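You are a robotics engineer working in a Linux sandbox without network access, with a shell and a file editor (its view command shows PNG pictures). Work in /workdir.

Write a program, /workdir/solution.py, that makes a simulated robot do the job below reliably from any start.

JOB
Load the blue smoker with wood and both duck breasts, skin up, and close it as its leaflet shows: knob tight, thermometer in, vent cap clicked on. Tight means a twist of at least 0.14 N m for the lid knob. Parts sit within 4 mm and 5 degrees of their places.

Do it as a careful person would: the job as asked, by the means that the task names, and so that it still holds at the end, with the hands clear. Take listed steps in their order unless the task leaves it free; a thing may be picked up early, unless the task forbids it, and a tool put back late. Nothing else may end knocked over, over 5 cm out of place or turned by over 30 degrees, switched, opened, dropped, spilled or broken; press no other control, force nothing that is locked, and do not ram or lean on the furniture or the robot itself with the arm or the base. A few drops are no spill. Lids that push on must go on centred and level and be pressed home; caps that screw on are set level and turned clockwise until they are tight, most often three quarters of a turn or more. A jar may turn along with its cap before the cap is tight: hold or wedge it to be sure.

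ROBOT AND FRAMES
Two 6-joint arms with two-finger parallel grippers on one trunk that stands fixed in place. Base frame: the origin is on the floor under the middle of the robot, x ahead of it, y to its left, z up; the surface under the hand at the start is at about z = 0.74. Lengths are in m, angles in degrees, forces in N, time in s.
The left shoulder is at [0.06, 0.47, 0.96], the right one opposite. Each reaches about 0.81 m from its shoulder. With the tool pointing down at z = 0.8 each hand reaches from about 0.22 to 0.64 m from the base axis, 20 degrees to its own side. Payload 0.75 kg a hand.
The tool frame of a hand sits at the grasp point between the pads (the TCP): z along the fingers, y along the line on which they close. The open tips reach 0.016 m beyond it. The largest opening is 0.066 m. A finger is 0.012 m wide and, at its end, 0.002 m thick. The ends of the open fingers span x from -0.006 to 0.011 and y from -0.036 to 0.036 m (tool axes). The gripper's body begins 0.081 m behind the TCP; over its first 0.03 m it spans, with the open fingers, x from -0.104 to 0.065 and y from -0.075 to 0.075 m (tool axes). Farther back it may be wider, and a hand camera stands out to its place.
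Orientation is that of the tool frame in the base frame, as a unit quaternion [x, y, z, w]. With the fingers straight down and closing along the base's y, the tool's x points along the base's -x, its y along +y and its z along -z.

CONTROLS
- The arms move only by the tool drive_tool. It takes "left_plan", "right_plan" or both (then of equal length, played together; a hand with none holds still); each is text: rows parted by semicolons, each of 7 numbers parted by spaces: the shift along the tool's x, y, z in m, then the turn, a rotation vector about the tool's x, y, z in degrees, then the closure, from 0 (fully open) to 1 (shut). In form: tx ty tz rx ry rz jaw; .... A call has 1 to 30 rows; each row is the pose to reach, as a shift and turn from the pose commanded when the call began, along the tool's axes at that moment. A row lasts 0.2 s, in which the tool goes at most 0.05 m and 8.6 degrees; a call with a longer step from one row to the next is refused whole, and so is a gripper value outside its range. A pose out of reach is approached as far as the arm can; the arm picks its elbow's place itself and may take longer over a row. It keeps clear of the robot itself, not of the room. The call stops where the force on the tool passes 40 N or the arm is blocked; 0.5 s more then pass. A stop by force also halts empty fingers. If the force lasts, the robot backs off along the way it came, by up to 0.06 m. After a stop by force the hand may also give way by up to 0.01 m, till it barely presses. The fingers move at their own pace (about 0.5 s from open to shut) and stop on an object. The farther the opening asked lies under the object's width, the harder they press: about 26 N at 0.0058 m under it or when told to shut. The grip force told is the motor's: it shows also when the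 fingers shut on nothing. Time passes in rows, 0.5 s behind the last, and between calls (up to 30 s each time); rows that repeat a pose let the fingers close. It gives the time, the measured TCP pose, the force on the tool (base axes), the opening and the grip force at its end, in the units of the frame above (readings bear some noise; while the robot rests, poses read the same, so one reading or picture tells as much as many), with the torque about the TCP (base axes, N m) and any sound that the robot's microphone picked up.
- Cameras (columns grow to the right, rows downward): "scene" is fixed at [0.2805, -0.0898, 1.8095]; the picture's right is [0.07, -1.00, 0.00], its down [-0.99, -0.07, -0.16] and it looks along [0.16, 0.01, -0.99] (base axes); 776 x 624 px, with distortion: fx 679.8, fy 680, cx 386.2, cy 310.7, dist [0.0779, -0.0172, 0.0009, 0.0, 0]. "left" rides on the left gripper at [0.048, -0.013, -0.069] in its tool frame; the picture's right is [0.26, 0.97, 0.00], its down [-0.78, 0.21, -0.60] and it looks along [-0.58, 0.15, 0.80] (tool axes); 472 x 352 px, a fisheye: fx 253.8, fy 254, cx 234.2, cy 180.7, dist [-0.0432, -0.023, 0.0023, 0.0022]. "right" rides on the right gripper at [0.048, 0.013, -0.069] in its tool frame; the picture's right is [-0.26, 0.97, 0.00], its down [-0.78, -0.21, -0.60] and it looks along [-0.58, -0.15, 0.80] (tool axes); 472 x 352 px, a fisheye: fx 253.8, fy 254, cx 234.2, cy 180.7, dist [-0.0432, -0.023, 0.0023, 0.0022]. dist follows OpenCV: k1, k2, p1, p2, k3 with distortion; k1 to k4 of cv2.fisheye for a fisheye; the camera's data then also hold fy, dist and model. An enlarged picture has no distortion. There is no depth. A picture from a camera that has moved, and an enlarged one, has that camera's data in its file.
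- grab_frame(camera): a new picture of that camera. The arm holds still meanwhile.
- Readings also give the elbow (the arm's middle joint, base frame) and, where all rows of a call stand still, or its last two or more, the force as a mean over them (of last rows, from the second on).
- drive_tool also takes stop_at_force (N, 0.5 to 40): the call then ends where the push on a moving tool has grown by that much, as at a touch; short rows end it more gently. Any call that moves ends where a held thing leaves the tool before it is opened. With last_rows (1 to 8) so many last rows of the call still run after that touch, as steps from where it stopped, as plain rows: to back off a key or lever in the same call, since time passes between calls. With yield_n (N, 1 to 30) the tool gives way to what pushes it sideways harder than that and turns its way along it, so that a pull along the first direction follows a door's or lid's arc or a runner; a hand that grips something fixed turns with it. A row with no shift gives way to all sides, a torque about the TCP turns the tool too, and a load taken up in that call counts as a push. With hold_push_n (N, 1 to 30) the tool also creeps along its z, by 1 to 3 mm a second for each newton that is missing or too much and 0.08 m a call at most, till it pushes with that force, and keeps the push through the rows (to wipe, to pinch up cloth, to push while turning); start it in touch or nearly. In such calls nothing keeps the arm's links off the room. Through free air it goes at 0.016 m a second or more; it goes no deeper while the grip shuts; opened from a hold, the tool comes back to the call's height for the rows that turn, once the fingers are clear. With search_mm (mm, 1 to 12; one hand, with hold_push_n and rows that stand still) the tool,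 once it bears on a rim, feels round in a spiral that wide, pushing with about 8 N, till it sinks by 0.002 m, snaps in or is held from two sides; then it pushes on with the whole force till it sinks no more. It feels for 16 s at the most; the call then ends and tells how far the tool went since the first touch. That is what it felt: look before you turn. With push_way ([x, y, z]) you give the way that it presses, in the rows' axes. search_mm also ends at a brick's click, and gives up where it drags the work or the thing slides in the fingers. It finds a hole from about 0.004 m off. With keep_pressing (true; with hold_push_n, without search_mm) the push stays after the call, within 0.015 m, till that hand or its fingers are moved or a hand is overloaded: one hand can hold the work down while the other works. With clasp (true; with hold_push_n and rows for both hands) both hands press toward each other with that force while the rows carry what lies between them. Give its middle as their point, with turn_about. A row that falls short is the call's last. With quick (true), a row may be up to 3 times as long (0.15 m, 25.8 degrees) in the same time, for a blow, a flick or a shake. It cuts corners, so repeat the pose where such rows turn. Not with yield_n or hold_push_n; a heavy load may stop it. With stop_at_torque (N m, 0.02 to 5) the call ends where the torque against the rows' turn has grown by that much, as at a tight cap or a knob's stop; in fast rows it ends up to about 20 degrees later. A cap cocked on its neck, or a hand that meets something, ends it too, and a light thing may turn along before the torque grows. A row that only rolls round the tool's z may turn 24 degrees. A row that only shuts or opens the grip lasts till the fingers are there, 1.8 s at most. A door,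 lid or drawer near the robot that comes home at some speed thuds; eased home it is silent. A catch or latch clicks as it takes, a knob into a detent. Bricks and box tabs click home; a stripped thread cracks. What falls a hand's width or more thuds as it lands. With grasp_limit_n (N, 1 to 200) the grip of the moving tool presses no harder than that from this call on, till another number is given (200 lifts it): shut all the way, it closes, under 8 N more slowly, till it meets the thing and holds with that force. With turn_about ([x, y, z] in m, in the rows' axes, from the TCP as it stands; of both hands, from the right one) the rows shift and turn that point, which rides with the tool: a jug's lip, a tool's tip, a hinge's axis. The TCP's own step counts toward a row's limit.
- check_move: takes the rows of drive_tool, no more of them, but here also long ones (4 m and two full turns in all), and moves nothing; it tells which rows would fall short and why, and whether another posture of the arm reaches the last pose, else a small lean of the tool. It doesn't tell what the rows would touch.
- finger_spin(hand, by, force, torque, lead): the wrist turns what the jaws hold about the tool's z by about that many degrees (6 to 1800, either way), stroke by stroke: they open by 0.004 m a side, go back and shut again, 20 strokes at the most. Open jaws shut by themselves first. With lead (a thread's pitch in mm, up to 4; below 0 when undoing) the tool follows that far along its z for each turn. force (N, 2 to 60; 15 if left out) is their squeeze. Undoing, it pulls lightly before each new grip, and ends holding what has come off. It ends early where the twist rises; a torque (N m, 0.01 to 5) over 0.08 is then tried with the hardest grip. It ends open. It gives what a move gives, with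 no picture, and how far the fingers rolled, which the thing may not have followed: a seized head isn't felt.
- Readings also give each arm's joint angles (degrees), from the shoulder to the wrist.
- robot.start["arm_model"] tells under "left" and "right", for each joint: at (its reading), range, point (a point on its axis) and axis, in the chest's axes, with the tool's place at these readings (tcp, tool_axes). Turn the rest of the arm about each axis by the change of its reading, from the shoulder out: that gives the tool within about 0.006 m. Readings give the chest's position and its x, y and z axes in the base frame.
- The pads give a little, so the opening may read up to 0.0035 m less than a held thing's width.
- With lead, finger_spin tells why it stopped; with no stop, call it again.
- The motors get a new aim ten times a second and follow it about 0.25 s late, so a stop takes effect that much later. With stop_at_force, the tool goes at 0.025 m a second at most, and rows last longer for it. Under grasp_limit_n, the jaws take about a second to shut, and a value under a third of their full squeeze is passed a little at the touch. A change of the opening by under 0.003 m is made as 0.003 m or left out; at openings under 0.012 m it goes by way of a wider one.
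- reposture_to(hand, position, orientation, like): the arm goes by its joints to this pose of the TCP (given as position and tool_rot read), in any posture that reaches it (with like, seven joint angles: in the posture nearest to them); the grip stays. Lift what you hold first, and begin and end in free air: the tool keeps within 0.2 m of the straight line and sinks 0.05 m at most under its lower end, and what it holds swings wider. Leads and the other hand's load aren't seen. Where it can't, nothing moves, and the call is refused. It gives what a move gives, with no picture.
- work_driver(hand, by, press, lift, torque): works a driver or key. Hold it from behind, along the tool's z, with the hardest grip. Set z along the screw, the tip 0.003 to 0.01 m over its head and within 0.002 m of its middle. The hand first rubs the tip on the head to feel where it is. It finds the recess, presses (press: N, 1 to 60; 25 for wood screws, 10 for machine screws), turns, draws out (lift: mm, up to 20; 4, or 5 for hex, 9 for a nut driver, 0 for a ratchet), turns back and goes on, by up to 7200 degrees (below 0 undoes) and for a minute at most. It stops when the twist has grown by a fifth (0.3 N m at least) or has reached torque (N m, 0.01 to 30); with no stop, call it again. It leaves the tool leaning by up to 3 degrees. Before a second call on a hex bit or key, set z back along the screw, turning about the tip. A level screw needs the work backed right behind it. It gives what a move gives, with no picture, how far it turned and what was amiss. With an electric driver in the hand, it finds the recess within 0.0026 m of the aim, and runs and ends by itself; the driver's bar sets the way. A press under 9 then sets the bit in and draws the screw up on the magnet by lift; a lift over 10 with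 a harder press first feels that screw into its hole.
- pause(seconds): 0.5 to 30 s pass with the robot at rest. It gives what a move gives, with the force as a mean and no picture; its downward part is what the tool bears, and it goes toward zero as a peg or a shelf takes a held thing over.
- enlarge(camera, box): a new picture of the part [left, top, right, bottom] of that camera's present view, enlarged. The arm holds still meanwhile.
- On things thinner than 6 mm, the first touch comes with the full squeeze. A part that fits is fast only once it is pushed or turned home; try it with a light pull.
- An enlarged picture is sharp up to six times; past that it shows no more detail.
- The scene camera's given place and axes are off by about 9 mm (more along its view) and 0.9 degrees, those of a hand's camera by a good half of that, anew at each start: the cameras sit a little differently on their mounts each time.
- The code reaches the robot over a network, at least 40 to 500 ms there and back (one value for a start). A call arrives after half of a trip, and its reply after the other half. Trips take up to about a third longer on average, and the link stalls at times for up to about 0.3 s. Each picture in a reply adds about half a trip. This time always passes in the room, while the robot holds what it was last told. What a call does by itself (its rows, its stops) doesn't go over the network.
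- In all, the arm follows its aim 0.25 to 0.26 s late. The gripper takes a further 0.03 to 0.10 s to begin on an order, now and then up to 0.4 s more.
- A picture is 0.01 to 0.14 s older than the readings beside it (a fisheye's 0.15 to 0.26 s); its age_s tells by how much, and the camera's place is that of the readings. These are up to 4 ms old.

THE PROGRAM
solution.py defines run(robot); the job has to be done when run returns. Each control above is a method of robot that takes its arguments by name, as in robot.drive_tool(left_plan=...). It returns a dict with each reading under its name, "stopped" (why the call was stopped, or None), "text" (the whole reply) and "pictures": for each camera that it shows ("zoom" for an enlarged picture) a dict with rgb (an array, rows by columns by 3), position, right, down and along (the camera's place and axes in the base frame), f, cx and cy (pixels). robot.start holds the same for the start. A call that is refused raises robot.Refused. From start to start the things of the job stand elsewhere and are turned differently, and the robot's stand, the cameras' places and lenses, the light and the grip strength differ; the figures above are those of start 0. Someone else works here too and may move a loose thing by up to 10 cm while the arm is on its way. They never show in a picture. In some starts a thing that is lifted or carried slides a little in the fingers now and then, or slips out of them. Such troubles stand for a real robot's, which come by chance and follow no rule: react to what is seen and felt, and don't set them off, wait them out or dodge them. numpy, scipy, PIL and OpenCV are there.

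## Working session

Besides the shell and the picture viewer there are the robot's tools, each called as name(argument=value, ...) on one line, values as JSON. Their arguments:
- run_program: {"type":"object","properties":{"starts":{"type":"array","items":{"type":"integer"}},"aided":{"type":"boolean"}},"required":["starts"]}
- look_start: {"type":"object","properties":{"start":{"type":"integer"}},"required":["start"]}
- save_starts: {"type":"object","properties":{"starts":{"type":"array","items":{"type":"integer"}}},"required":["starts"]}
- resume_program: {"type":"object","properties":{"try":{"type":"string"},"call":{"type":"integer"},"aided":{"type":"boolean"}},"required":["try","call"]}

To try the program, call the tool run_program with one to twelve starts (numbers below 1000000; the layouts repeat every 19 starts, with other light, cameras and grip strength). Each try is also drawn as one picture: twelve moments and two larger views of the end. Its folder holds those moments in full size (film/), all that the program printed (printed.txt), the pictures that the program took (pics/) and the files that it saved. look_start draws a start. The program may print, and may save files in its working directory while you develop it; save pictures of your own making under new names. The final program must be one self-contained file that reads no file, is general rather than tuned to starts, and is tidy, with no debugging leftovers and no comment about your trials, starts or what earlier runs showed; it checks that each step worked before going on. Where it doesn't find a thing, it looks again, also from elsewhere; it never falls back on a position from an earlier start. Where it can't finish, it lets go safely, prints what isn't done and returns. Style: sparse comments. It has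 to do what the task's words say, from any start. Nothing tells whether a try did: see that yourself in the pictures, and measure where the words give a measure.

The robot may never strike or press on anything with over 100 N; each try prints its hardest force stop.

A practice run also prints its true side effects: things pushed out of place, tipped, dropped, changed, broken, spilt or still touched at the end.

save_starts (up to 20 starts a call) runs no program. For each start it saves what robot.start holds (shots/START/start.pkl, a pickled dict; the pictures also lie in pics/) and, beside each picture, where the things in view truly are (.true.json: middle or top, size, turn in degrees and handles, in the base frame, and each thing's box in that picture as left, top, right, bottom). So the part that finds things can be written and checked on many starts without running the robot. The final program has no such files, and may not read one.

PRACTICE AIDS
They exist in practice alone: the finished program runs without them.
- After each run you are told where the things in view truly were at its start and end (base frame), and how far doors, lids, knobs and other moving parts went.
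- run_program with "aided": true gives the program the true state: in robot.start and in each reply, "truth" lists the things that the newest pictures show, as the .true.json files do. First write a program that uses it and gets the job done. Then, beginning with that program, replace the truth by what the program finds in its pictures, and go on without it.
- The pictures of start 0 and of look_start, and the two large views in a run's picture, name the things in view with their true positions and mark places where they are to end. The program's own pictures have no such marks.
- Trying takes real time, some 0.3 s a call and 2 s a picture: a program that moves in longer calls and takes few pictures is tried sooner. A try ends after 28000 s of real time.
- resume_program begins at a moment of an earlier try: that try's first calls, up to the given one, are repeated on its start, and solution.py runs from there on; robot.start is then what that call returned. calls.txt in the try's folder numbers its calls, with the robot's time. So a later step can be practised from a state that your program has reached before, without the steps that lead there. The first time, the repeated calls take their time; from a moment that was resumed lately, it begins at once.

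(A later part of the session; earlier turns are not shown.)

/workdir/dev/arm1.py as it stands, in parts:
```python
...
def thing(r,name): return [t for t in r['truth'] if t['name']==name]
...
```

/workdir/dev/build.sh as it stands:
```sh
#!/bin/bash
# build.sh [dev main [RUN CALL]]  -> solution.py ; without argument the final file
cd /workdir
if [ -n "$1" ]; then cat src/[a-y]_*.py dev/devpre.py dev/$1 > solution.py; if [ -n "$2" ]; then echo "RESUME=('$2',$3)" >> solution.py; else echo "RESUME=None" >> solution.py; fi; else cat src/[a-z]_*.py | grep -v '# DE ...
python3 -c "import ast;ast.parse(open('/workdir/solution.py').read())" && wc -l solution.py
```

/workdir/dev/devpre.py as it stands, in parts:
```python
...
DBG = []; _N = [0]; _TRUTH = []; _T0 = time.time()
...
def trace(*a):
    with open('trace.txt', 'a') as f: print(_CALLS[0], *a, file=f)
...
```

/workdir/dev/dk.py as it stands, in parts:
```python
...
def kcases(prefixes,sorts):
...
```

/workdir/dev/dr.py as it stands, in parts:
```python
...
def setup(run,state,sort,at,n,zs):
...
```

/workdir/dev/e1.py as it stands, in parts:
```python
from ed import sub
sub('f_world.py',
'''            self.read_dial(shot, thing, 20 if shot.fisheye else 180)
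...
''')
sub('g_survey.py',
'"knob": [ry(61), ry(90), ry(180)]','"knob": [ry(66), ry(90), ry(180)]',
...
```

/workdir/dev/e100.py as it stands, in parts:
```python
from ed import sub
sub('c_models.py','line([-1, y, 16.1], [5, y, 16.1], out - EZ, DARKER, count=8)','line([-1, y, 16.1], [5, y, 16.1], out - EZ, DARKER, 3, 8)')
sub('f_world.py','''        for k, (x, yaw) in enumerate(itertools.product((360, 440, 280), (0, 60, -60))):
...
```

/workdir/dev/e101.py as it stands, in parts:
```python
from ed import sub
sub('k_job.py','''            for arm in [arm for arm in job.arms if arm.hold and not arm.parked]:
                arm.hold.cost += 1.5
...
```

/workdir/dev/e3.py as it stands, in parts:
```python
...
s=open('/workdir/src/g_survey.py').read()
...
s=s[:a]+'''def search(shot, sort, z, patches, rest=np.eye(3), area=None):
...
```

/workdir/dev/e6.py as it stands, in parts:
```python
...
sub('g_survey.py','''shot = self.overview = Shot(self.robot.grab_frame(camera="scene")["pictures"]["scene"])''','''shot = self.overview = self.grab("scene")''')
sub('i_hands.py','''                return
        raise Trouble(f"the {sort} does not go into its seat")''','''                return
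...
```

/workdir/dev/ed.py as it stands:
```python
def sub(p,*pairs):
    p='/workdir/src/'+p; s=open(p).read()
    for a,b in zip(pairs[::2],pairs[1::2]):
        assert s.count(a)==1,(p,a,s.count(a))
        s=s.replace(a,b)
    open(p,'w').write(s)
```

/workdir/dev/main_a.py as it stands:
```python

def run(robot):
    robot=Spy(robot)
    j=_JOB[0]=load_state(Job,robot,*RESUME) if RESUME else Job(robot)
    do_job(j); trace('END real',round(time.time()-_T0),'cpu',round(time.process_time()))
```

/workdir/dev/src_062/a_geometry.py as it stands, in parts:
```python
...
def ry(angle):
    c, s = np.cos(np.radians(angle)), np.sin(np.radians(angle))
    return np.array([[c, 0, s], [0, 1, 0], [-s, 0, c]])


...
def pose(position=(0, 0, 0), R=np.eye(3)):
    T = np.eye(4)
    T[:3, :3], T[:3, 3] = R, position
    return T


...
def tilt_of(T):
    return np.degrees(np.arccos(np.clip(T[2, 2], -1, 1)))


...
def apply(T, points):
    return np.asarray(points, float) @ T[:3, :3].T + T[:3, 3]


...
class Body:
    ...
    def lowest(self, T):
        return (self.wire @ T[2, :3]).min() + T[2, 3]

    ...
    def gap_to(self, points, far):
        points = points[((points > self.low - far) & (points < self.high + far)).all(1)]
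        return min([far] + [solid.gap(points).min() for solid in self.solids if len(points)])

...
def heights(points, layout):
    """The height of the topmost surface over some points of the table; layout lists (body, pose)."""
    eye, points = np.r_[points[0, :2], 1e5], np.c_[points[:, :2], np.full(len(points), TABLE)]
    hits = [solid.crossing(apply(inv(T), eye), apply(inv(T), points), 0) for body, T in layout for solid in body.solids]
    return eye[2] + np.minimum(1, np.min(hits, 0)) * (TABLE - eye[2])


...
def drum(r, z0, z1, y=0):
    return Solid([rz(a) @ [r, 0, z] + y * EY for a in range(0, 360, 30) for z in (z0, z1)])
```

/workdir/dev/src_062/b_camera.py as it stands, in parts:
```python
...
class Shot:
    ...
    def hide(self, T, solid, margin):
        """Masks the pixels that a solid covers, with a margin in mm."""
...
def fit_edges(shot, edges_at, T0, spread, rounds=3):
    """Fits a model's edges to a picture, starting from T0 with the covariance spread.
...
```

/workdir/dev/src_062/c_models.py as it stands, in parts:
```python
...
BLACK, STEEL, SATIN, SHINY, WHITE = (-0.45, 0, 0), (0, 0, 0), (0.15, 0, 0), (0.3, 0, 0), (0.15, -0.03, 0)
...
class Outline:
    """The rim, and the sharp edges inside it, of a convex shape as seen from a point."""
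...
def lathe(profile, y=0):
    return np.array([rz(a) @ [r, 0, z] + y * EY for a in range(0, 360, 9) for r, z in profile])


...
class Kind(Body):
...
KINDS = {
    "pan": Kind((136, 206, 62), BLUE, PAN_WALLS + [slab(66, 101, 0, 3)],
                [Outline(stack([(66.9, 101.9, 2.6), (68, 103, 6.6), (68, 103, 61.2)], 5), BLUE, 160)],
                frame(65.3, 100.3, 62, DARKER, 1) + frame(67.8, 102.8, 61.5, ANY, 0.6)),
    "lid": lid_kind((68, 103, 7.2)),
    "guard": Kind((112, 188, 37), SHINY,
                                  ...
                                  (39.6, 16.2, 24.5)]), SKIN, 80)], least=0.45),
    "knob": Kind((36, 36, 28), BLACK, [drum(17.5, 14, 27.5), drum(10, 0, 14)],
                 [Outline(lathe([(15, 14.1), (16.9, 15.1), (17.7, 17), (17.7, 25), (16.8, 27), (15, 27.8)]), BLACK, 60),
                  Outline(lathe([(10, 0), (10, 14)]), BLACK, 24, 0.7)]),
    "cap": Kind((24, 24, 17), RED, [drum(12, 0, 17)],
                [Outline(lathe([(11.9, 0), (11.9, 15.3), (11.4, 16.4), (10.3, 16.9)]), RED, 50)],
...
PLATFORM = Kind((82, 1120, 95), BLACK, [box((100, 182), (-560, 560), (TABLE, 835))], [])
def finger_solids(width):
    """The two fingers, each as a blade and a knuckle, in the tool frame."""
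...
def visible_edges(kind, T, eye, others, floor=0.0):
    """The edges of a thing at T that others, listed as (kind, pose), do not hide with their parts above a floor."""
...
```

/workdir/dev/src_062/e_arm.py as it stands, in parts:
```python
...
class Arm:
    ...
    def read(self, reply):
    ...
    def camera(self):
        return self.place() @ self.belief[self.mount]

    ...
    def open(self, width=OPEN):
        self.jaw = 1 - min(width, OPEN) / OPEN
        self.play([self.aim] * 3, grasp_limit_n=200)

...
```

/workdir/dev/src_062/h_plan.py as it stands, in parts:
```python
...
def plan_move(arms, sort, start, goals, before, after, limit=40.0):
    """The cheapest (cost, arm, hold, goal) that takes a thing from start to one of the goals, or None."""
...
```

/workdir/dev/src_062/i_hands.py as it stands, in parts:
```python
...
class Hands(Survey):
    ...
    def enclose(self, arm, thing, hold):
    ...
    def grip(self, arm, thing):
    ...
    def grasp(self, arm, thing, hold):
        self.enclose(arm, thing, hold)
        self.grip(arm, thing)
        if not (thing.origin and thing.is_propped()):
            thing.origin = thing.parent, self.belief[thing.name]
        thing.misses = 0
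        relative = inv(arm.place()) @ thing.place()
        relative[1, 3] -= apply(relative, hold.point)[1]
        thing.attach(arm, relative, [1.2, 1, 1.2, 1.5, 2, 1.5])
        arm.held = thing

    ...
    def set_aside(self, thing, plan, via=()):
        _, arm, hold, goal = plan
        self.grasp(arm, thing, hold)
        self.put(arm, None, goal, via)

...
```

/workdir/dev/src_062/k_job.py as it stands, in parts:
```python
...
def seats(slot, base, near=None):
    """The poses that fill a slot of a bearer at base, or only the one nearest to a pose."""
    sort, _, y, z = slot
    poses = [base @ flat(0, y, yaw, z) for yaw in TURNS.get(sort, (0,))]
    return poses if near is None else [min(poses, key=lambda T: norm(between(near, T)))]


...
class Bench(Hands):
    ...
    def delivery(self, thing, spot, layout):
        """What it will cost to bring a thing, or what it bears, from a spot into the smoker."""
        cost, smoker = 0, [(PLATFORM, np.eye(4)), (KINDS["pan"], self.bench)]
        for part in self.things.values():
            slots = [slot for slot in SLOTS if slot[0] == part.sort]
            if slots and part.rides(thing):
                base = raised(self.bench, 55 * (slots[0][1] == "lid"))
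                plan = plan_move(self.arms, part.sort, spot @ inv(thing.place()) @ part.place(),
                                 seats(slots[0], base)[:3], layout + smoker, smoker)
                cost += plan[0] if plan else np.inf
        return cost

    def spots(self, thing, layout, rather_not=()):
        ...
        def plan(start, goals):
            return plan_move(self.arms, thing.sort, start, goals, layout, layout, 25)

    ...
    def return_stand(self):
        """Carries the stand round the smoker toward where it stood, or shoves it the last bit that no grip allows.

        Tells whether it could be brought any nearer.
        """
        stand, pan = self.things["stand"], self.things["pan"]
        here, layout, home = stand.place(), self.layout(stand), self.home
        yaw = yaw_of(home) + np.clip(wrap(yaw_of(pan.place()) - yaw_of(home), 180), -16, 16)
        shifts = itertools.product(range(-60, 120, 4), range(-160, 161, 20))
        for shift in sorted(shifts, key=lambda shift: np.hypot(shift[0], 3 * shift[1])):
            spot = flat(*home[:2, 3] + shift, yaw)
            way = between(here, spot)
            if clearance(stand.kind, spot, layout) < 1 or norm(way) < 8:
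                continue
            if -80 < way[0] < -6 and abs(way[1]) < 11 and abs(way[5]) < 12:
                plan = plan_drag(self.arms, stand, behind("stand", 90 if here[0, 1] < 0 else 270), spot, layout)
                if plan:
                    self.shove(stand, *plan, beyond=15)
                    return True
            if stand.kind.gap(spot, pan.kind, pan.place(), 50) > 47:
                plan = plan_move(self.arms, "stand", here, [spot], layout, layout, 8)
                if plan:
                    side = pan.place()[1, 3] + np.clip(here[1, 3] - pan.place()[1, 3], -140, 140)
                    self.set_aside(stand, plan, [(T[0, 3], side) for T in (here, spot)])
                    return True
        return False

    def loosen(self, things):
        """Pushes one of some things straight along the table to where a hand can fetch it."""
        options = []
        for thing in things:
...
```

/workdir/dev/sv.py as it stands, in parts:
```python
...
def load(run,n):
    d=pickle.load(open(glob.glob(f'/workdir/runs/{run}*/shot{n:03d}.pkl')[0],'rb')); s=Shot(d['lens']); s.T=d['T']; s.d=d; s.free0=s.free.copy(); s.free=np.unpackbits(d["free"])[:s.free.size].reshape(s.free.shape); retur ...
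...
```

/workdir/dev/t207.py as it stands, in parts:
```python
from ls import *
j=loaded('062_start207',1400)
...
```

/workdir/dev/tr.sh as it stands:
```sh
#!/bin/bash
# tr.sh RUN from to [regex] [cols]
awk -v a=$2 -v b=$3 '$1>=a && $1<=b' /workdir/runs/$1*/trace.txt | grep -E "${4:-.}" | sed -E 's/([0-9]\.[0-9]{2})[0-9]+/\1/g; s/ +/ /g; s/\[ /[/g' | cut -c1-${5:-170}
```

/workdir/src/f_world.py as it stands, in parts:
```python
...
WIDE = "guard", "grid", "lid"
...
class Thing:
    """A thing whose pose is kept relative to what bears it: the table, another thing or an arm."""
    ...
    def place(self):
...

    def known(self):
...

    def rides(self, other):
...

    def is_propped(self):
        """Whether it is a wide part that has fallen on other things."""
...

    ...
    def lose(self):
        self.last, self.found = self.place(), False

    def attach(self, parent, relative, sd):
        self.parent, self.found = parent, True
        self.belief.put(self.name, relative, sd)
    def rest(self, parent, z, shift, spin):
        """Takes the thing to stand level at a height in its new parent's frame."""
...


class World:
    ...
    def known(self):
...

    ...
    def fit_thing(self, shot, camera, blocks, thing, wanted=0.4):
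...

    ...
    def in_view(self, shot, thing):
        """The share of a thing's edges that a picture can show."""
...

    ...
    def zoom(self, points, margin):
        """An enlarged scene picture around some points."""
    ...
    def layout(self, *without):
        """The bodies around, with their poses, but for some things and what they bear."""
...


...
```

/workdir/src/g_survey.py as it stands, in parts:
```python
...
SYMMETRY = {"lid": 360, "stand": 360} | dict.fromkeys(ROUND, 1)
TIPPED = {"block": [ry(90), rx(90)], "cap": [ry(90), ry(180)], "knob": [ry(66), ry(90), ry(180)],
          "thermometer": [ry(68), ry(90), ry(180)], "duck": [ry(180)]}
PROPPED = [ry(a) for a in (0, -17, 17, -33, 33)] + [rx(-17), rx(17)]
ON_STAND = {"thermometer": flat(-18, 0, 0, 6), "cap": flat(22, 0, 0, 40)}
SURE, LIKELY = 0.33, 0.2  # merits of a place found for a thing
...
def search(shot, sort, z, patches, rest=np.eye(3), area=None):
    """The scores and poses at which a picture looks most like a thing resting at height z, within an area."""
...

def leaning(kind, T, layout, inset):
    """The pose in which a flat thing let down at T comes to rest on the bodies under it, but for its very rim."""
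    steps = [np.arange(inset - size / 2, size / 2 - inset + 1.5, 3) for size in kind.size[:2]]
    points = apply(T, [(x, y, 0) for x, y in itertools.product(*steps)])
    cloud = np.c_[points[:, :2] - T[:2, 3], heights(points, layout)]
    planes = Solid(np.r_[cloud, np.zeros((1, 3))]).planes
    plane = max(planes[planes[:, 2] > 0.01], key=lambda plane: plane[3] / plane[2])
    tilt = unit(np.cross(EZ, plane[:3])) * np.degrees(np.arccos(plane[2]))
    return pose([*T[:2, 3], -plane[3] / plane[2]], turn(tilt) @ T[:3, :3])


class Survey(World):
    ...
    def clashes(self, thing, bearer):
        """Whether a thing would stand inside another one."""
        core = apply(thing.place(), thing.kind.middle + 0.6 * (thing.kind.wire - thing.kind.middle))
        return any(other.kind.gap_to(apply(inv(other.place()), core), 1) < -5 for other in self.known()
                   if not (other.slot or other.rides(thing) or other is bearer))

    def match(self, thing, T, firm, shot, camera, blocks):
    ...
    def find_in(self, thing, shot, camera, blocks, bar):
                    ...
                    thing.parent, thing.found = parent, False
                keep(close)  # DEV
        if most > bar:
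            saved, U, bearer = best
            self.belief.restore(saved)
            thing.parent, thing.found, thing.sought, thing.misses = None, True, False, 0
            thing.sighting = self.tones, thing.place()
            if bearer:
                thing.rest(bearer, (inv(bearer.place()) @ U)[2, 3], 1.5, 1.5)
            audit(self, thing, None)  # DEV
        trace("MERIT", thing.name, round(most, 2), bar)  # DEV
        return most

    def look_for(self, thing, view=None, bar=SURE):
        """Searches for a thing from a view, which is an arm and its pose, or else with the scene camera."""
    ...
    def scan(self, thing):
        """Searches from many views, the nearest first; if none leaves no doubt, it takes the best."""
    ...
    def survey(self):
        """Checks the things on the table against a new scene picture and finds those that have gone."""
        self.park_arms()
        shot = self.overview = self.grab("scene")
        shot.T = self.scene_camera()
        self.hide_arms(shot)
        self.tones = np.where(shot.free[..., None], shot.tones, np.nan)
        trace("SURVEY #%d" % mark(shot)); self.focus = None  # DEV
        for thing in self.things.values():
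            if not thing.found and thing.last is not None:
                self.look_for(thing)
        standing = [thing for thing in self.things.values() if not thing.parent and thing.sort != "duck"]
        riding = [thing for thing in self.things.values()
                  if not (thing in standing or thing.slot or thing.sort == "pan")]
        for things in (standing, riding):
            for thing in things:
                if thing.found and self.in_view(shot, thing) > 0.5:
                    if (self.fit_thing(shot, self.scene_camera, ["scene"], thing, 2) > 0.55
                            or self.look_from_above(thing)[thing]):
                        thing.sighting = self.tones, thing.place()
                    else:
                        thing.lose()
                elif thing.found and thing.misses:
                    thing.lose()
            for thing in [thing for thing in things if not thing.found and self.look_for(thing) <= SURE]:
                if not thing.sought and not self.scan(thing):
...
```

View /workdir/dev/v.png

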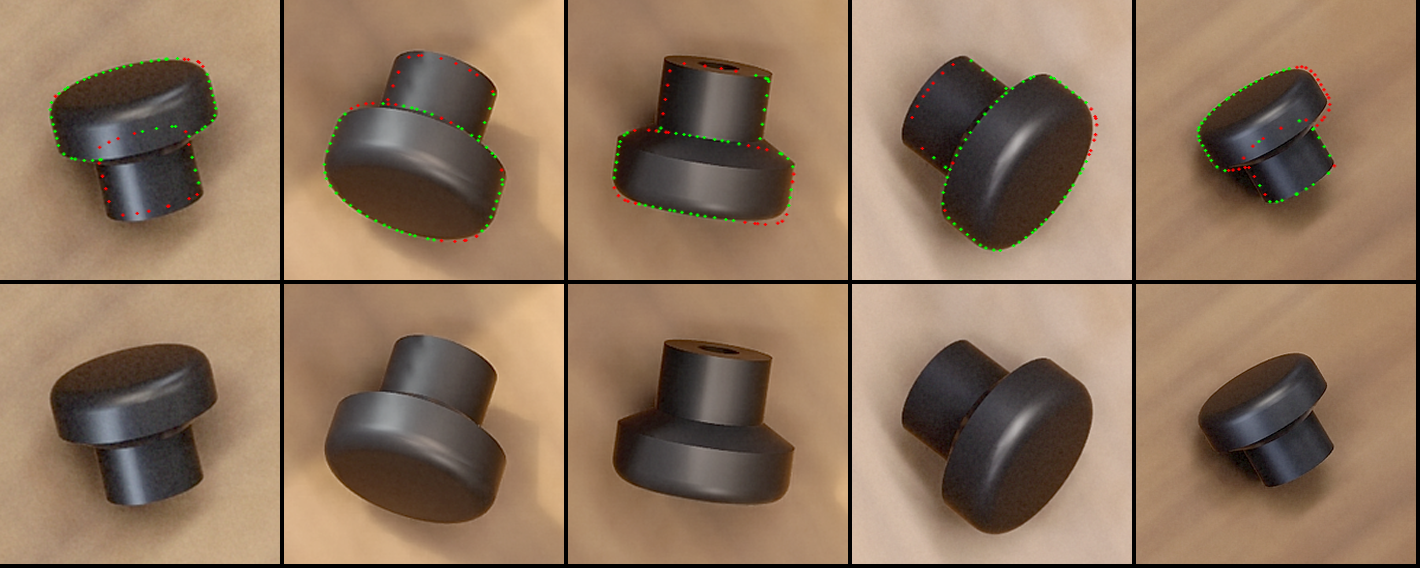

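```bash
cd /workdir/dev; cat ../src/d_belief.py | sed -n 60,116p; cat > k2.py <<'E'
from sv import *
import re
def knob(r1,h1,prof): return Kind((36,36,28),BLACK,[drum(17.5,17,27.5),drum(r1,0,17)],[Outline(lathe(prof),BLACK,60),Outline(lathe([(r1,0),(r1,h1)]),BLACK,24,0.7)])
M={'old':KINDS['knob'],
 'a':knob(10.8,14,[(14,15.5),(17.9,17.6),(17.9,25),(17,27),(15,28)]),
 'b':knob(10.6,14,[(14,15.3),(17.7,17.3),(17.7,25),(16.8,27),(15,27.8)]),
 'c':knob(10.8,14,[(14,15.3),(17.8,17.3),(17.8,24.8),(17.2,26.4),(16,27.4),(14.4,27.9)]),
 'd':knob(10.4,14,[(14,15),(17.7,16.8),(17.7,25),(16.8,27),(15,27.8)]),
}
res={}
for d in sorted(glob.glob('/workdir/runs/059*')+glob.glob('/workdir/runs/062_start20[57]')):
    run=d.split('/')[-1]; n=None; ns=[]
    for l in open(d+'/trace.txt'):
        m=re.search(r'(look \w+|zoom|SURVEY) #(\d+)',l)
        if m: n=int(m.group(2)) if m.group(1)!='SURVEY' else None
        if 'fit knob ok' in l and n and n not in ns: ns.append(n)
    for n in ns[:60:2]:
        try: s=load(run,n)
        except IndexError: continue
        _,T,par=s.d['state']['knob']
        if norm(T[:3,3]-s.T[:3,3])>200 and s.fisheye: continue
        if par in('left','right'):
            s.free=s.free0.copy(); q,w,P=s.d['arms'][par=='right']
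            if s.fisheye:
                for f in finger_solids(w): s.hide(P,f,1.2)
        others=[(KINDS[so],U) for nm,(so,U,p) in s.d['state'].items() if nm!='knob' and norm((U-T)[:3,3])<330]
        cat=('hand' if s.fisheye else 'zoom','held' if par in('left','right') else 'tipped' if tilt_of(T)>30 else par or 'table')
        for k,K in M.items():
            step,info,share,count=fit_edges(s,lambda U:visible_edges(K,U,s.T[:3,3],others,K.lowest(T)+1),T,np.diag([1.5,1.5,1.5,2,2,2])**2,3)
            res.setdefault(cat,{}).setdefault(k,[]).append(np.r_[share,step[:3],norm(step[3:])])
        DBG.clear()
for cat,r in res.items():
    print(cat,len(r['old']))
    for k,v in r.items(): v=np.array(v); print('  ',k,'share %.3f'%v[:,0].mean(),'step',v[:,1:].mean(0),v[:,1:4].std(0))
E
time python3 k2.py
```

```text
    def save(self):
        return dict(self.value), self.cov.copy()

    def restore(self, saved):
        self.value, self.cov = dict(saved[0]), saved[1].copy()

    def moved(self, name, step):
        value = self.value[name]
        return nudge(value, step) if value.ndim == 2 else value + step

    def put(self, name, value, sd):
        """Sets a block afresh, independent of all others."""
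        if name not in self.slots:
            self.slots[name] = np.arange(len(sd)) + len(self.cov)
            self.cov = np.pad(self.cov, (0, len(sd)))
        slot = self.slots[name]
        self.value[name] = value
        self.cov[slot], self.cov[:, slot] = 0, 0
        self.cov[slot, slot] = np.square(sd)

    def blur(self, name, sd):
        self.cov[self.slots[name], self.slots[name]] += np.square(sd)

    def fade(self, name, keep, sd):
        slot = self.slots[name]
        self.value[name] = self.value[name] * keep
        self.cov[slot] *= keep
        self.cov[:, slot] *= keep
        self.blur(name, np.sqrt(1 - keep ** 2) * np.array(sd))

    def slope(self, function, names):
        """A pose that depends on the named blocks, and its derivative."""
        T, H = function(), np.zeros((6, len(self.cov)))
        for name in set(names):
            saved = self.value[name]
            for column, step in zip(self.slots[name], np.eye(len(self.slots[name])) * 1e-3):
                self.value[name] = self.moved(name, step)
                H[:, column] = between(T, function()) * 1e3
                self.value[name] = saved
        return T, H

    def derive(self, name, function, names, sd):
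        """Replaces a pose by a function of the present state."""
        T, H = self.slope(function, names)
        slot, cross = self.slots[name], H @ self.cov
        self.cov[slot], self.cov[:, slot] = cross, cross.T
        self.cov[np.ix_(slot, slot)] = cross @ H.T + np.diag(np.square(sd))
        self.value[name] = T

    def absorb(self, H, spread, step, information):
        """Takes in a step that was fitted with spread as its prior."""
        gain = self.cov @ H.T
        change = gain @ np.linalg.solve(spread, step)
        self.cov = self.cov - gain @ np.linalg.solve(information @ spread + np.eye(len(step)), information) @ gain.T
        self.cov = (self.cov + self.cov.T) / 2
        self.value = {name: self.moved(name, change[slot]) for name, slot in self.slots.items()}
('zoom', 'table') 15
   old share 0.001 step [0. 0. 0. 0.] [0.01 0.   0.  ]
   a share 0.006 step [-0.   -0.01 -0.    0.01] [0.02 0.03 0.  ]
   b share 0.002 step [ 0.01 -0.    0.    0.01] [0.03 0.   0.01]
   c share 0.002 step [ 0.01 -0.    0.    0.  ] [0.02 0.   0.01]
   d share 0.002 step [0.01 0.   0.   0.01] [0.04 0.   0.01]
('hand', 'table') 66
   old share 0.883 step [ 0.01 -0.06 -0.39  0.57] [0.25 0.18 0.42]
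   a share 0.864 step [ 0.01 -0.05 -0.76  0.47] [0.3  0.22 0.53]
   b share 0.889 step [ 0.05 -0.05 -0.36  0.36] [0.22 0.2  0.39]
   c share 0.880 step [ 0.03 -0.06 -0.44  0.43] [0.27 0.21 0.48]
   d share 0.885 step [ 0.04 -0.06 -0.41  0.4 ] [0.23 0.18 0.41]
('hand', 'held') 31
   old share 0.884 step [-0.01 -0.02 -0.07  0.28] [0.09 0.07 0.18]
   a share 0.839 step [ 0.06 -0.04 -0.39  0.35] [0.15 0.17 0.27]
   b share 0.846 step [-0.05  0.    0.07  0.33] [0.11 0.12 0.28]
   c share 0.840 step [ 0.03 -0.04  0.03  0.36] [0.14 0.13 0.25]
   d share 0.846 step [ 0.01 -0.03 -0.12  0.35] [0.09 0.12 0.21]
('zoom', 'lid') 12
   old share 0.763 step [-0.03 -0.03 -0.27  0.43] [0.17 0.1  0.09]
   a share 0.606 step [-0.38 -0.11 -0.22  0.36] [0.16 0.15 0.05]
   b share 0.767 step [-0.15 -0.07 -0.23  0.31] [0.14 0.12 0.08]
   c share 0.686 step [-0.19 -0.04 -0.21  0.34] [0.23 0.09 0.07]
   d share 0.738 step [-0.09 -0.06 -0.23  0.34] [0.18 0.1  0.08]
('hand', 'lid') 64
   old share 0.832 step [ 0.05 -0.18 -0.64  0.52] [0.26 0.21 0.59]
   a share 0.737 step [ 0.02 -0.21 -0.75  0.44] [0.22 0.17 0.51]
   b share 0.816 step [ 0.04 -0.17 -0.58  0.43] [0.22 0.22 0.6 ]
   c share 0.789 step [ 0.02 -0.22 -0.59  0.49] [0.26 0.2  0.6 ]
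   d share 0.808 step [ 0.09 -0.18 -0.61  0.35] [0.23 0.23 0.58]
('zoom', 'tipped') 19
   old share 0.152 step [-0.08  0.96  0.04  0.66] [1.19 1.78 0.12]
   a share 0.147 step [-0.07  0.61  0.05  0.8 ] [1.33 0.93 0.14]
   b share 0.139 step [-0.15  0.72  0.04  0.63] [1.26 1.04 0.13]
   c share 0.146 step [-0.13  0.74  0.05  0.74] [1.34 1.08 0.14]
   d share 0.136 step [-0.19  0.75  0.02  0.61] [1.18 1.03 0.1 ]
('hand', 'tipped') 2
   old share 0.790 step [-0.06 -0.17  0.57  2.03] [0.28 0.16 1.18]
   a share 0.871 step [-0.03 -0.02  0.15  0.51] [0.06 0.02 1.12]
   b share 0.877 step [-0.02 -0.05  1.    0.77] [0.16 0.01 1.16]
   c share 0.883 step [ 0.02 -0.08  0.54  0.74] [0.12 0.03 1.03]
   d share 0.870 step [-0.09 -0.06  0.67  1.09] [0.24 0.04 0.94]
real	0m25.150s
user	0m48.537s
sys	0m0.335s
```

```bash
cd /workdir/dev; cat > k3.py <<'E'
from dk import *
def knob(r1,h1,prof): return Kind((36,36,28),BLACK,[drum(17.5,prof[1][1],27.5),drum(r1,0,17)],[Outline(lathe(prof),BLACK,60),Outline(lathe([(r1,0),(r1,h1)]),BLACK,24,0.7)])
OLD=[(15, 14.1), (16.9, 15.1), (17.7, 17), (17.7, 25), (16.8, 27), (15, 27.8)]
M={'old':KINDS['knob'],
 'b':knob(10.6,14,[(14,15.3),(17.7,17.3),(17.7,25),(16.8,27),(15,27.8)]),
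 'e':knob(10.6,14,OLD),
 'g':knob(10.7,14,[(14,16),(17.8,18),(17.7,25),(16.8,27),(15,27.8)]),
 'h':knob(10.7,14,[(10.7,14),(17.8,18),(17.7,25),(16.8,27),(15,27.8)]),
}
C=list(kcases('037,062'.split(','),['knob']))
for k,K in M.items():
  KINDS['knob']=K; out=[]
  for c in C:
    j,s,th,tr=setup(*c); th.kind=K
    m=j.look_for(th,bar=0.2); DBG.clear()
    z=j.zoom(apply(th.place(),th.kind.wire),0); sh=j.fit_thing(z,j.scene_camera,['scene'],th,2); DBG.clear()
    out.append('m%.2f s%.2f t%.0f/%d z%.0f'%(m,sh,tilt_of(th.place()),tr['tilt'],th.kind.lowest(th.place())))
  print(k,' | '.join(out),flush=True)
E
time python3 k3.py
```

```text
old m0.47 s0.68 t91/65 z739 | m0.40 s0.65 t69/68 z739 | m0.36 s0.58 t89/99 z740 | m0.44 s0.75 t68/65 z739 | m0.32 s0.56 t91/65 z766
b m0.67 s0.92 t66/65 z740 | m0.69 s0.91 t67/68 z740 | m0.31 s0.58 t87/99 z741 | m0.67 s0.96 t65/65 z740 | m0.52 s0.76 t66/65 z766
e m0.57 s0.84 t69/65 z739 | m0.38 s0.62 t66/68 z740 | m0.36 s0.58 t89/99 z740 | m0.52 s0.80 t69/65 z739 | m0.37 s0.62 t66/65 z767
g m0.62 s0.85 t65/65 z740 | m0.65 s0.88 t66/68 z740 | m0.28 s0.49 t87/99 z741 | m0.63 s0.89 t64/65 z740 | m0.44 s0.71 t65/65 z767
h m0.46 s0.70 t66/65 z740 | m0.57 s0.81 t66/68 z740 | m0.34 s0.55 t88/99 z740 | m0.47 s0.79 t64/65 z740 | m0.48 s0.70 t64/65 z767
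real	2m31.304s
user	3m42.672s
sys	0m3.886s
```

```bash
cd /workdir/dev; python3 - <<'E'
import re
s=open('k3.py').read()
a=s.index("M={"); b=s.index("C=list")
M='''M={'b':knob(10.6,14,[(14,15.3),(17.7,17.3),(17.7,25),(16.8,27),(15,27.8)]),
 'i':knob(10.6,14,[(14,15.3),(17.8,17.3),(17.2,24.8),(16.4,26.7),(14.5,27.8)]),
 'j':knob(10.6,14,[(14,15.3),(17.8,17.1),(17.5,24.8),(16.6,26.8),(14.8,27.8)]),
}
TIPPED['knob']=[ry(66),ry(97),ry(180)]
'''
open('k3.py','w').write(s[:a]+M+s[b:])
s=open('k2.py').read()
a=s.index("M={"); b=s.index("res={}")
open('k2.py','w').write(s[:a]+M.replace("M={","M={'old':KINDS['knob'],")+s[b:])
E
python3 k3.py & python3 k2.py | grep -A4 -E "'hand'|'lid'"; wait
```

```text
b m0.67 s0.92 t66/65 z740 | m0.69 s0.91 t67/68 z740 | m0.55 s0.79 t99/99 z739 | m0.67 s0.96 t65/65 z740 | m0.52 s0.76 t66/65 z766
('hand', 'table') 66
   old share 0.883 step [ 0.01 -0.06 -0.39  0.57] [0.25 0.18 0.42]
   b share 0.889 step [ 0.05 -0.05 -0.36  0.36] [0.22 0.2  0.39]
   i share 0.861 step [ 0.05 -0.02  0.53  0.39] [0.28 0.22 0.47]
   j share 0.877 step [ 0.04 -0.05  0.09  0.37] [0.23 0.17 0.37]
('hand', 'held') 31
   old share 0.884 step [-0.01 -0.02 -0.07  0.28] [0.09 0.07 0.18]
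   b share 0.846 step [-0.05  0.    0.07  0.33] [0.11 0.12 0.28]
   i share 0.844 step [-0.08  0.04  0.93  0.49] [0.13 0.13 0.29]
   j share 0.843 step [-0.02 -0.    0.4   0.34] [0.1  0.13 0.29]
('zoom', 'lid') 12
   old share 0.763 step [-0.03 -0.03 -0.27  0.43] [0.17 0.1  0.09]
   b share 0.767 step [-0.15 -0.07 -0.23  0.31] [0.14 0.12 0.08]
   i share 0.838 step [0.14 0.02 0.05 0.28] [0.16 0.25 0.15]
   j share 0.804 step [ 0.07 -0.03 -0.14  0.31] [0.15 0.14 0.12]
('hand', 'lid') 64
   old share 0.832 step [ 0.05 -0.18 -0.64  0.52] [0.26 0.21 0.59]
   b share 0.816 step [ 0.04 -0.17 -0.58  0.43] [0.22 0.22 0.6 ]
   i share 0.835 step [ 0.04 -0.07  0.3   0.48] [0.32 0.34 0.67]
   j share 0.818 step [ 0.06 -0.18 -0.21  0.4 ] [0.28 0.28 0.63]
--
('hand', 'tipped') 2
   old share 0.790 step [-0.06 -0.17  0.57  2.03] [0.28 0.16 1.18]
   b share 0.877 step [-0.02 -0.05  1.    0.77] [0.16 0.01 1.16]
   i share 0.893 step [ 0.12 -0.11  1.07  0.76] [0.18 0.07 0.5 ]
   j share 0.891 step [ 0.03 -0.1   0.84  0.9 ] [0.18 0.06 0.58]
i m0.65 s0.86 t97/65 z740 | m0.67 s0.90 t67/68 z740 | m0.59 s0.80 t99/99 z739 | m0.65 s0.92 t65/65 z740 | m0.61 s0.83 t67/65 z766
j m0.68 s0.93 t66/65 z740 | m0.67 s0.89 t67/68 z740 | m0.54 s0.78 t99/99 z739 | m0.65 s0.92 t65/65 z740 | m0.62 s0.84 t67/65 z766
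```

```bash
cd /workdir/dev; cat > e2.py <<'E'
from ed import sub
sub('c_models.py',
'''    "knob": Kind((36, 36, 28), BLACK, [drum(17.5, 14, 27.5), drum(10, 0, 14)],
                 [Outline(lathe([(15, 14.1), (16.9, 15.1), (17.7, 17), (17.7, 25), (16.8, 27), (15, 27.8)]), BLACK, 60),
                  Outline(lathe([(10, 0), (10, 14)]), BLACK, 24, 0.7)]),
''','''    "knob": Kind((36, 36, 28), BLACK, [drum(17.5, 17, 27.5), drum(10.6, 0, 17)],
                 [Outline(lathe([(14, 15.3), (17.7, 17.3), (17.7, 25), (16.8, 27), (15, 27.8)]), BLACK, 60),
                  Outline(lathe([(10.6, 0), (10.6, 14)]), BLACK, 24, 0.7)]),
''')
sub('g_survey.py','"knob": [ry(66), ry(90), ry(180)]','"knob": [ry(66), ry(97), ry(180)]')
E
python3 e2.py; time python3 dr.py 061,062 -p 2>&1 | tee dr_before.txt | cut -c1-130
```

```text
Still running in the background as job /tmp/bash_jobs.1000/7c9bd7e8a777 (pid 27301).
```

```bash
cd /workdir/dev; grep -c ^ok dr_before.txt; grep ^BAD dr_before.txt | cut -c1-130; grep ^ok dr_before.txt | awk '{print}' | cut -c1-120 | tail -36
```

```text
53
BAD 195 guard merit 0.48 True None err [ 3.46 -1.72 -9.05] yaw -0.1 tilt 23 true 21 23s
BAD 199 grid merit 0.34 True None err [  4.04   5.37 -31.78] yaw -3.9 tilt 29 true 0 51s
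BAD 203 guard merit 0.61 True None err [-2.8   1.81  9.36] yaw 0.0 tilt 15 true 15 6s
BAD 206 guard merit 0.25 False None err [  9.07  38.26 -22.11] yaw 4.9 tilt 0 true 23 29s
BAD 207 guard merit 0.00 False None err [10.56 11.53  0.26] yaw 5.7 tilt 0 true 0 14s
BAD 210 grid merit 0.57 True None err [ 1.57 -2.25 -9.58] yaw 0.7 tilt 1 true 0 22s
ok  196 guard merit 0.65 True None err [ 0.74  0.21 -1.8 ] yaw 0.0 tilt 1 true 0 5s
ok  196 grid merit 0.60 True None err [ 2.3   2.01 -5.97] yaw 0.2 tilt 19 true 19 17s
ok  197 guard merit 0.36 True None err [0.62 0.46 0.6 ] yaw 0.4 tilt 35 true 35 23s
ok  198 guard merit 0.68 True None err [-0.05 -0.17 -1.38] yaw 0.0 tilt 1 true 0 5s
ok  199 guard merit 0.61 True None err [0.15 0.9  1.19] yaw 0.1 tilt 19 true 19 5s
ok  199 lid merit 0.60 True None err [ 0.29  0.35 -1.41] yaw 0.9 tilt 3 true 3 7s
ok  200 guard merit 0.33 True None err [ 0.39  2.68 -3.44] yaw -0.0 tilt 30 true 31 24s
ok  200 grid merit 0.66 True None err [ 1.24  0.77 -5.14] yaw -0.4 tilt 0 true 0 19s
ok  200 lid merit 0.59 True None err [ 0.8   1.03 -3.82] yaw -3.8 tilt 29 true 30 7s
ok  201 guard merit 0.64 True None err [ 0.09 -2.33 -4.36] yaw -0.0 tilt 1 true 0 7s
ok  201 grid merit 0.70 True None err [-0.98 -3.35 -0.49] yaw 0.7 tilt 0 true 0 36s
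ok  201 lid merit 0.58 True None err [ 0.66 -0.77 -1.2 ] yaw 0.6 tilt 26 true 26 9s
ok  202 guard merit 0.34 True None err [ 0.52  2.13 -7.21] yaw -0.1 tilt 35 true 35 30s
ok  202 grid merit 0.53 True None err [0.75 0.47 0.22] yaw 0.2 tilt 1 true 0 22s
ok  202 lid merit 0.55 True None err [ 1.55  1.11 -4.  ] yaw -0.1 tilt 38 true 38 8s
ok  203 grid merit 0.56 True None err [ 1.04 -2.32 -3.33] yaw 0.2 tilt 0 true 0 22s
ok  203 lid merit 0.37 True None err [ 0.56 -1.04 -0.2 ] yaw -2.8 tilt 27 true 28 35s
ok  204 guard merit 0.58 True None err [-1.91  0.6   0.59] yaw 0.1 tilt 25 true 23 6s
ok  204 grid merit 0.72 True None err [-1.11 -4.53 -0.27] yaw -1.1 tilt 0 true 0 2s
ok  204 lid merit 0.51 True None err [ 1.92 -1.03 -2.09] yaw -0.6 tilt 26 true 26 33s
ok  205 guard merit 0.44 True None err [-0.31 -0.14 -3.02] yaw 0.3 tilt 35 true 35 26s
ok  205 grid merit 0.56 True None err [-0.42 -0.98  2.54] yaw -0.2 tilt 24 true 24 17s
ok  205 lid merit 0.54 True None err [-0.09  0.19 -1.56] yaw 0.2 tilt 26 true 26 8s
ok  206 grid merit 0.59 True None err [ 1.04 -1.43 -5.71] yaw -0.0 tilt 1 true 0 22s
ok  206 lid merit 0.58 True None err [-0.16 -0.42 -3.84] yaw -3.5 tilt 33 true 33 8s
ok  207 guard merit 0.40 True None err [-0.66  1.24 -4.09] yaw -0.1 tilt 35 true 35 28s
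ok  207 grid merit 0.56 True None err [ 1.05 -0.5  -1.42] yaw 0.3 tilt 1 true 0 22s
ok  207 lid merit 0.53 True None err [ 2.23  0.36 -3.77] yaw 0.4 tilt 26 true 26 34s
ok  207 lid merit 0.56 True pan err [ 0.25 -0.27  0.01] yaw -0.4 tilt 0 true 0 24s
ok  208 guard merit 0.70 True None err [ 0.98 -1.06 -7.13] yaw 0.0 tilt 0 true 0 7s
ok  209 guard merit 0.57 True None err [-0.07 -0.24 -4.69] yaw -1.2 tilt 24 true 23 5s
ok  209 grid merit 0.72 True None err [ 3.    2.44 -0.25] yaw 0.9 tilt 0 true 0 2s
ok  209 lid merit 0.55 True None err [-0.76  1.19 -2.49] yaw 0.7 tilt 26 true 26 33s
ok  210 guard merit 0.48 True None err [0.27 1.17 2.51] yaw -1.3 tilt 17 true 16 29s
ok  210 lid merit 0.61 True None err [ 1.05 -0.58 -6.28] yaw 0.2 tilt 25 true 25 9s
ok  210 lid merit 0.62 True None err [-0.82  0.41  0.44] yaw 0.1 tilt 25 true 25 9s
```

```bash
cd /workdir/dev; ./tr.sh 062_start208 0 9999 "FORCED|!!!|MERIT|SURVEY|AUDIT guard vs world|GRASP|STATE" 120 | awk '/FORCED/{f=1} f' | head -24; echo; ./tr.sh 062_start202 0 9999 "FORCED|!!!|MERIT|SURVEY|GRASP|STATE" 120 | awk '/FORCED DROP lid/{f=1} f' | head -50
```

```text
294 FORCED DROP guard 37 [299.1 -185.5 853. ]
296 !!! forced drop of the guard 
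301 SURVEY #98
302 AUDIT guard vs world err [3.8 -3.5 -9. ] yaw -0.1 tilt est 0.5 true 0 
302 MERIT guard 0.7 0.33
311 MERIT pan 0 0.33
314 MERIT pan 0 0.33
318 MERIT pan 0.13 0.33
322 MERIT pan 0 0.33
326 MERIT pan 0.23 0.33
330 MERIT pan 0 0.33
334 MERIT pan 0 0.33
338 MERIT pan 0 0.33
342 MERIT pan 0 0.33
346 MERIT pan 0 0.33
350 MERIT pan 0 0.33
354 MERIT pan 0 0.33
358 MERIT pan 0 0.33
362 MERIT pan 0 0.33
366 MERIT pan 0 0.33
375 MERIT pan 0 0.33
378 MERIT pan 0.23 0.2
379 STATE [('guard', 'pan', 0, 3.3)]
379 !!! no hand can move the guard 

772 FORCED DROP lid 87 [358. 59.4 843. ]
774 !!! forced drop of the lid 
779 SURVEY #248
787 MERIT lid 0.25 0.33
790 MERIT lid 0.54 0.33
812 MERIT knob 0.38 0.33
812 GRASP lid left (-150, 5, 10) [326.3 71. 773.8]
846 SURVEY #290
849 STATE [('lid', 'pan', 0, 55)]
849 GRASP knob right (180, 55, 7) [412. -9.9 806.1]
854 !!! the knob is not where it was 
857 SURVEY #296
860 STATE [('lid', 'pan', 0, 55)]
860 GRASP knob left (0, 65, 7) [412. -10. 806.4]
865 !!! the knob is not where it was 
868 SURVEY #302
871 STATE [('lid', 'pan', 0, 55)]
871 GRASP knob left (180, 65, 7) [412. -10.1 806.8]
885 !!! the fingers closed to 0 mm on the knob 
893 SURVEY #310
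913 MERIT knob 0 0.33
916 MERIT knob 0.19 0.33
920 MERIT knob 0 0.33
924 MERIT knob 0.28 0.33
928 MERIT knob 0 0.33
932 MERIT knob 0 0.33
936 MERIT knob 0 0.33
940 MERIT knob 0 0.33
944 MERIT knob 0 0.33
948 MERIT knob 0.18 0.33
952 MERIT knob 0 0.33
956 MERIT knob 0 0.33
960 MERIT knob 0 0.33
964 MERIT knob 0 0.33
968 MERIT knob 0 0.33
987 MERIT knob 0 0.33
990 MERIT knob 0.34 0.2
992 STATE [('lid', 'pan', 0, 55)]
992 GRASP knob right (0, 55, 7) [369.2 -32.1 796.1]
1009 !!! the fingers closed to 0 mm on the knob 
1013 SURVEY #369
1037 MERIT knob 0.3 0.33
1040 MERIT knob 0.47 0.33
1042 STATE [('lid', 'pan', 0, 55)]
1042 !!! no hand can move the knob 
1043 SURVEY #396
1065 MERIT knob 0.27 0.33
1068 MERIT knob 0.12 0.33
1072 MERIT knob 0.24 0.33
1076 MERIT knob 0.34 0.33
```

```bash
cd /workdir/dev; cat > e3.py <<'E'
from ed import sub
sub('f_world.py',
'''        self.last, self.found = self.place(), False
''','''        self.last, self.found = self.place(), False
        if self.misses > 2:  # something else was taken for it, so it may be anywhere
            self.sighting = np.nan, self.last
''')
sub('g_survey.py',
'''ON_STAND =''','''UNDERSIDES = {"guard": 22.5, "grid": 0, "lid": 37}
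ON_STAND =''',
'''def leaning(kind, T, layout, inset):
    """The pose in which a flat thing let down at T comes to rest on the bodies under it, but for its very rim."""
    steps = [np.arange(inset - size / 2, size / 2 - inset + 1.5, 3) for size in kind.size[:2]]
    points = apply(T, [(x, y, 0) for x, y in itertools.product(*steps)])
''','''def footing(kind, inset, z=0):
    steps = [np.arange(inset - size / 2, size / 2 - inset + 1.5, 3) for size in kind.size[:2]]
    return [(x, y, z) for x, y in itertools.product(*steps)]


def leaning(kind, T, layout, inset):
    """The pose in which a flat thing let down at T comes to rest on the bodies under it, but for its very rim."""
    points = apply(T, footing(kind, inset))
''',
'''        """Whether a thing would stand inside another one."""
        core = apply(thing.place(), thing.kind.middle + 0.6 * (thing.kind.wire - thing.kind.middle))
        return any(other.kind.gap_to(apply(inv(other.place()), core), 1) < -5 for other in self.known()
                   if not (other.slot or other.rides(thing) or other is bearer))
''','''        """Whether a thing would stand inside another one that it cannot have knocked away."""
        core = apply(thing.place(), thing.kind.middle + 0.6 * (thing.kind.wire - thing.kind.middle))
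        least = 120 * (thing.sort in WIDE and thing.last is not None)
        return any(other.kind.gap_to(apply(inv(other.place()), core), 1) < -5 for other in self.known()
                   if not (other.slot or other.rides(thing) or other is bearer or other.kind.size.max() < least))

    def buoy(self, thing, eye):
        """Draws a propped part toward the eye, which hardly tells its distance, until it sinks into nothing."""
        T = thing.place()
        points, sight = apply(T, footing(thing.kind, 4, UNDERSIDES[thing.sort])), eye - T[:3, 3]
        depth = (heights(points, self.layout(thing)) - points[:, 2]).max()
        trace("  buoy", round(depth, 1))  # DEV
        if 0 < depth < 14:
            self.belief.value[thing.name] = pose(sight * depth / sight[2]) @ T
''',
'''                thing.rest(bearer, (inv(bearer.place()) @ U)[2, 3], 1.5, 1.5)
''','''                thing.rest(bearer, (inv(bearer.place()) @ U)[2, 3], 1.5, 1.5)
            elif thing.is_propped():
                self.buoy(thing, camera()[:3, 3])
''',
'''            if not thing.found and thing.last is not None:
                self.look_for(thing)
''','''            if not thing.found and thing.last is not None and self.look_for(thing) <= SURE:
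                if thing.sort in WIDE and not thing.sought:  # it may hide others
                    self.scan(thing)
        enough = 0.95 if any(map(Thing.is_propped, self.known())) else 0.5
''',
'''                if thing.found and self.in_view(shot, thing) > 0.5:
''','''                if thing.found and thing.misses < 3 and self.in_view(shot, thing) > enough:
''')
sub('i_hands.py',
'''        self.enclose(arm, thing, hold)
        self.grip(arm, thing)
        if not (thing.origin''','''        self.enclose(arm, thing, hold)
        thing.misses += 1
        self.grip(arm, thing)
        if not (thing.origin''')
sub('k_job.py',
'''            for thing in self.things.values():
                thing.sought = False
''','''            for thing in self.things.values():
                if thing.sought:
                    thing.sought, thing.sighting = False, (np.nan, thing.last)
''',
'''        """What it will cost to bring a thing, or what it bears, from a spot into the smoker."""
        cost, smoker = 0, [(PLATFORM, np.eye(4)), (KINDS["pan"], self.bench)]
''','''        """What it will cost to bring a thing, or what it bears, from a spot into the smoker, or else to lift it."""
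        plans, smoker = [], [(PLATFORM, np.eye(4)), (KINDS["pan"], self.bench)]
''',
'''                plan = plan_move(self.arms, part.sort, spot @ inv(thing.place()) @ part.place(),
                                 seats(slots[0], base)[:3], layout + smoker, smoker)
                cost += plan[0] if plan else np.inf
        return cost
''','''                plans.append(plan_move(self.arms, part.sort, spot @ inv(thing.place()) @ part.place(),
                                       seats(slots[0], base)[:3], layout + smoker, smoker))
        plans = plans or [plan_move(self.arms, thing.sort, spot, [spot], layout, layout)]
        return sum(plan[0] if plan else np.inf for plan in plans)
''',
'''                    self.set_aside(stand, plan, [(T[0, 3], side) for T in (here, spot)])
                    return True
        return False
''','''                    self.set_aside(stand, plan, [(T[0, 3], side) for T in (here, spot)])
                    return True
        stuck = norm((home - here)[:2, 3]) > 100 and self.delivery(stand, here, layout) == np.inf
        if stuck:
            self.loosen([stand])
        return stuck
''')
E
python3 e3.py; python3 dr.py 061,062 195guard 199grid 203guard 208guard 210grid 202guard 201guard 196grid 200grid -v 2>&1 | grep -E "^ok|^BAD|buoy" | cut -c1-130; cat >> t207.py <<'E'
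j.shove=lambda th,arm,hold,end,**k: print('SHOVE',arm.name,hold.note,end[:3,3])
print(j.return_stand())
E
python3 t207.py | tail -3
```

```text
  buoy 9.2
ok  195 guard merit 0.48 True None err [ 1.17 -1.46  0.16] yaw -0.1 tilt 23 true 21 26s
  buoy 6.0
ok  196 grid merit 0.60 True None err [0.93 1.38 0.08] yaw 0.2 tilt 19 true 19 20s
  buoy 45.8
BAD 199 grid merit 0.34 True None err [  4.04   5.37 -31.78] yaw -3.9 tilt 29 true 0 60s
  buoy 5.4
ok  200 grid merit 0.66 True None err [0.57 0.84 0.24] yaw -0.4 tilt 0 true 0 22s
  buoy 5.3
ok  201 guard merit 0.64 True None err [-0.72 -0.8   0.94] yaw -0.0 tilt 1 true 0 6s
  buoy 5.2
ok  202 guard merit 0.34 True None err [ 0.2   1.52 -2.05] yaw -0.1 tilt 35 true 35 29s
  buoy -6.5
BAD 203 guard merit 0.61 True None err [-2.8   1.81  9.36] yaw 0.0 tilt 15 true 15 6s
  buoy 8.1
ok  208 guard merit 0.70 True None err [-0.37  0.55  0.98] yaw 0.0 tilt 0 true 0 7s
  buoy 10.5
ok  210 grid merit 0.57 True None err [-0.36 -0.07  0.91] yaw 0.7 tilt 1 true 0 22s
right (180, 30, 8) 2.2 1.5 inf
SHOVE left (-88, 22, 0) [268.42  37.65 738.32]
True
```

```bash
cd /workdir; awk 'length>120 && !/# DEV$/' src/*.py; dev/build.sh main_a.py
```

```text
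2507 solution.py
```

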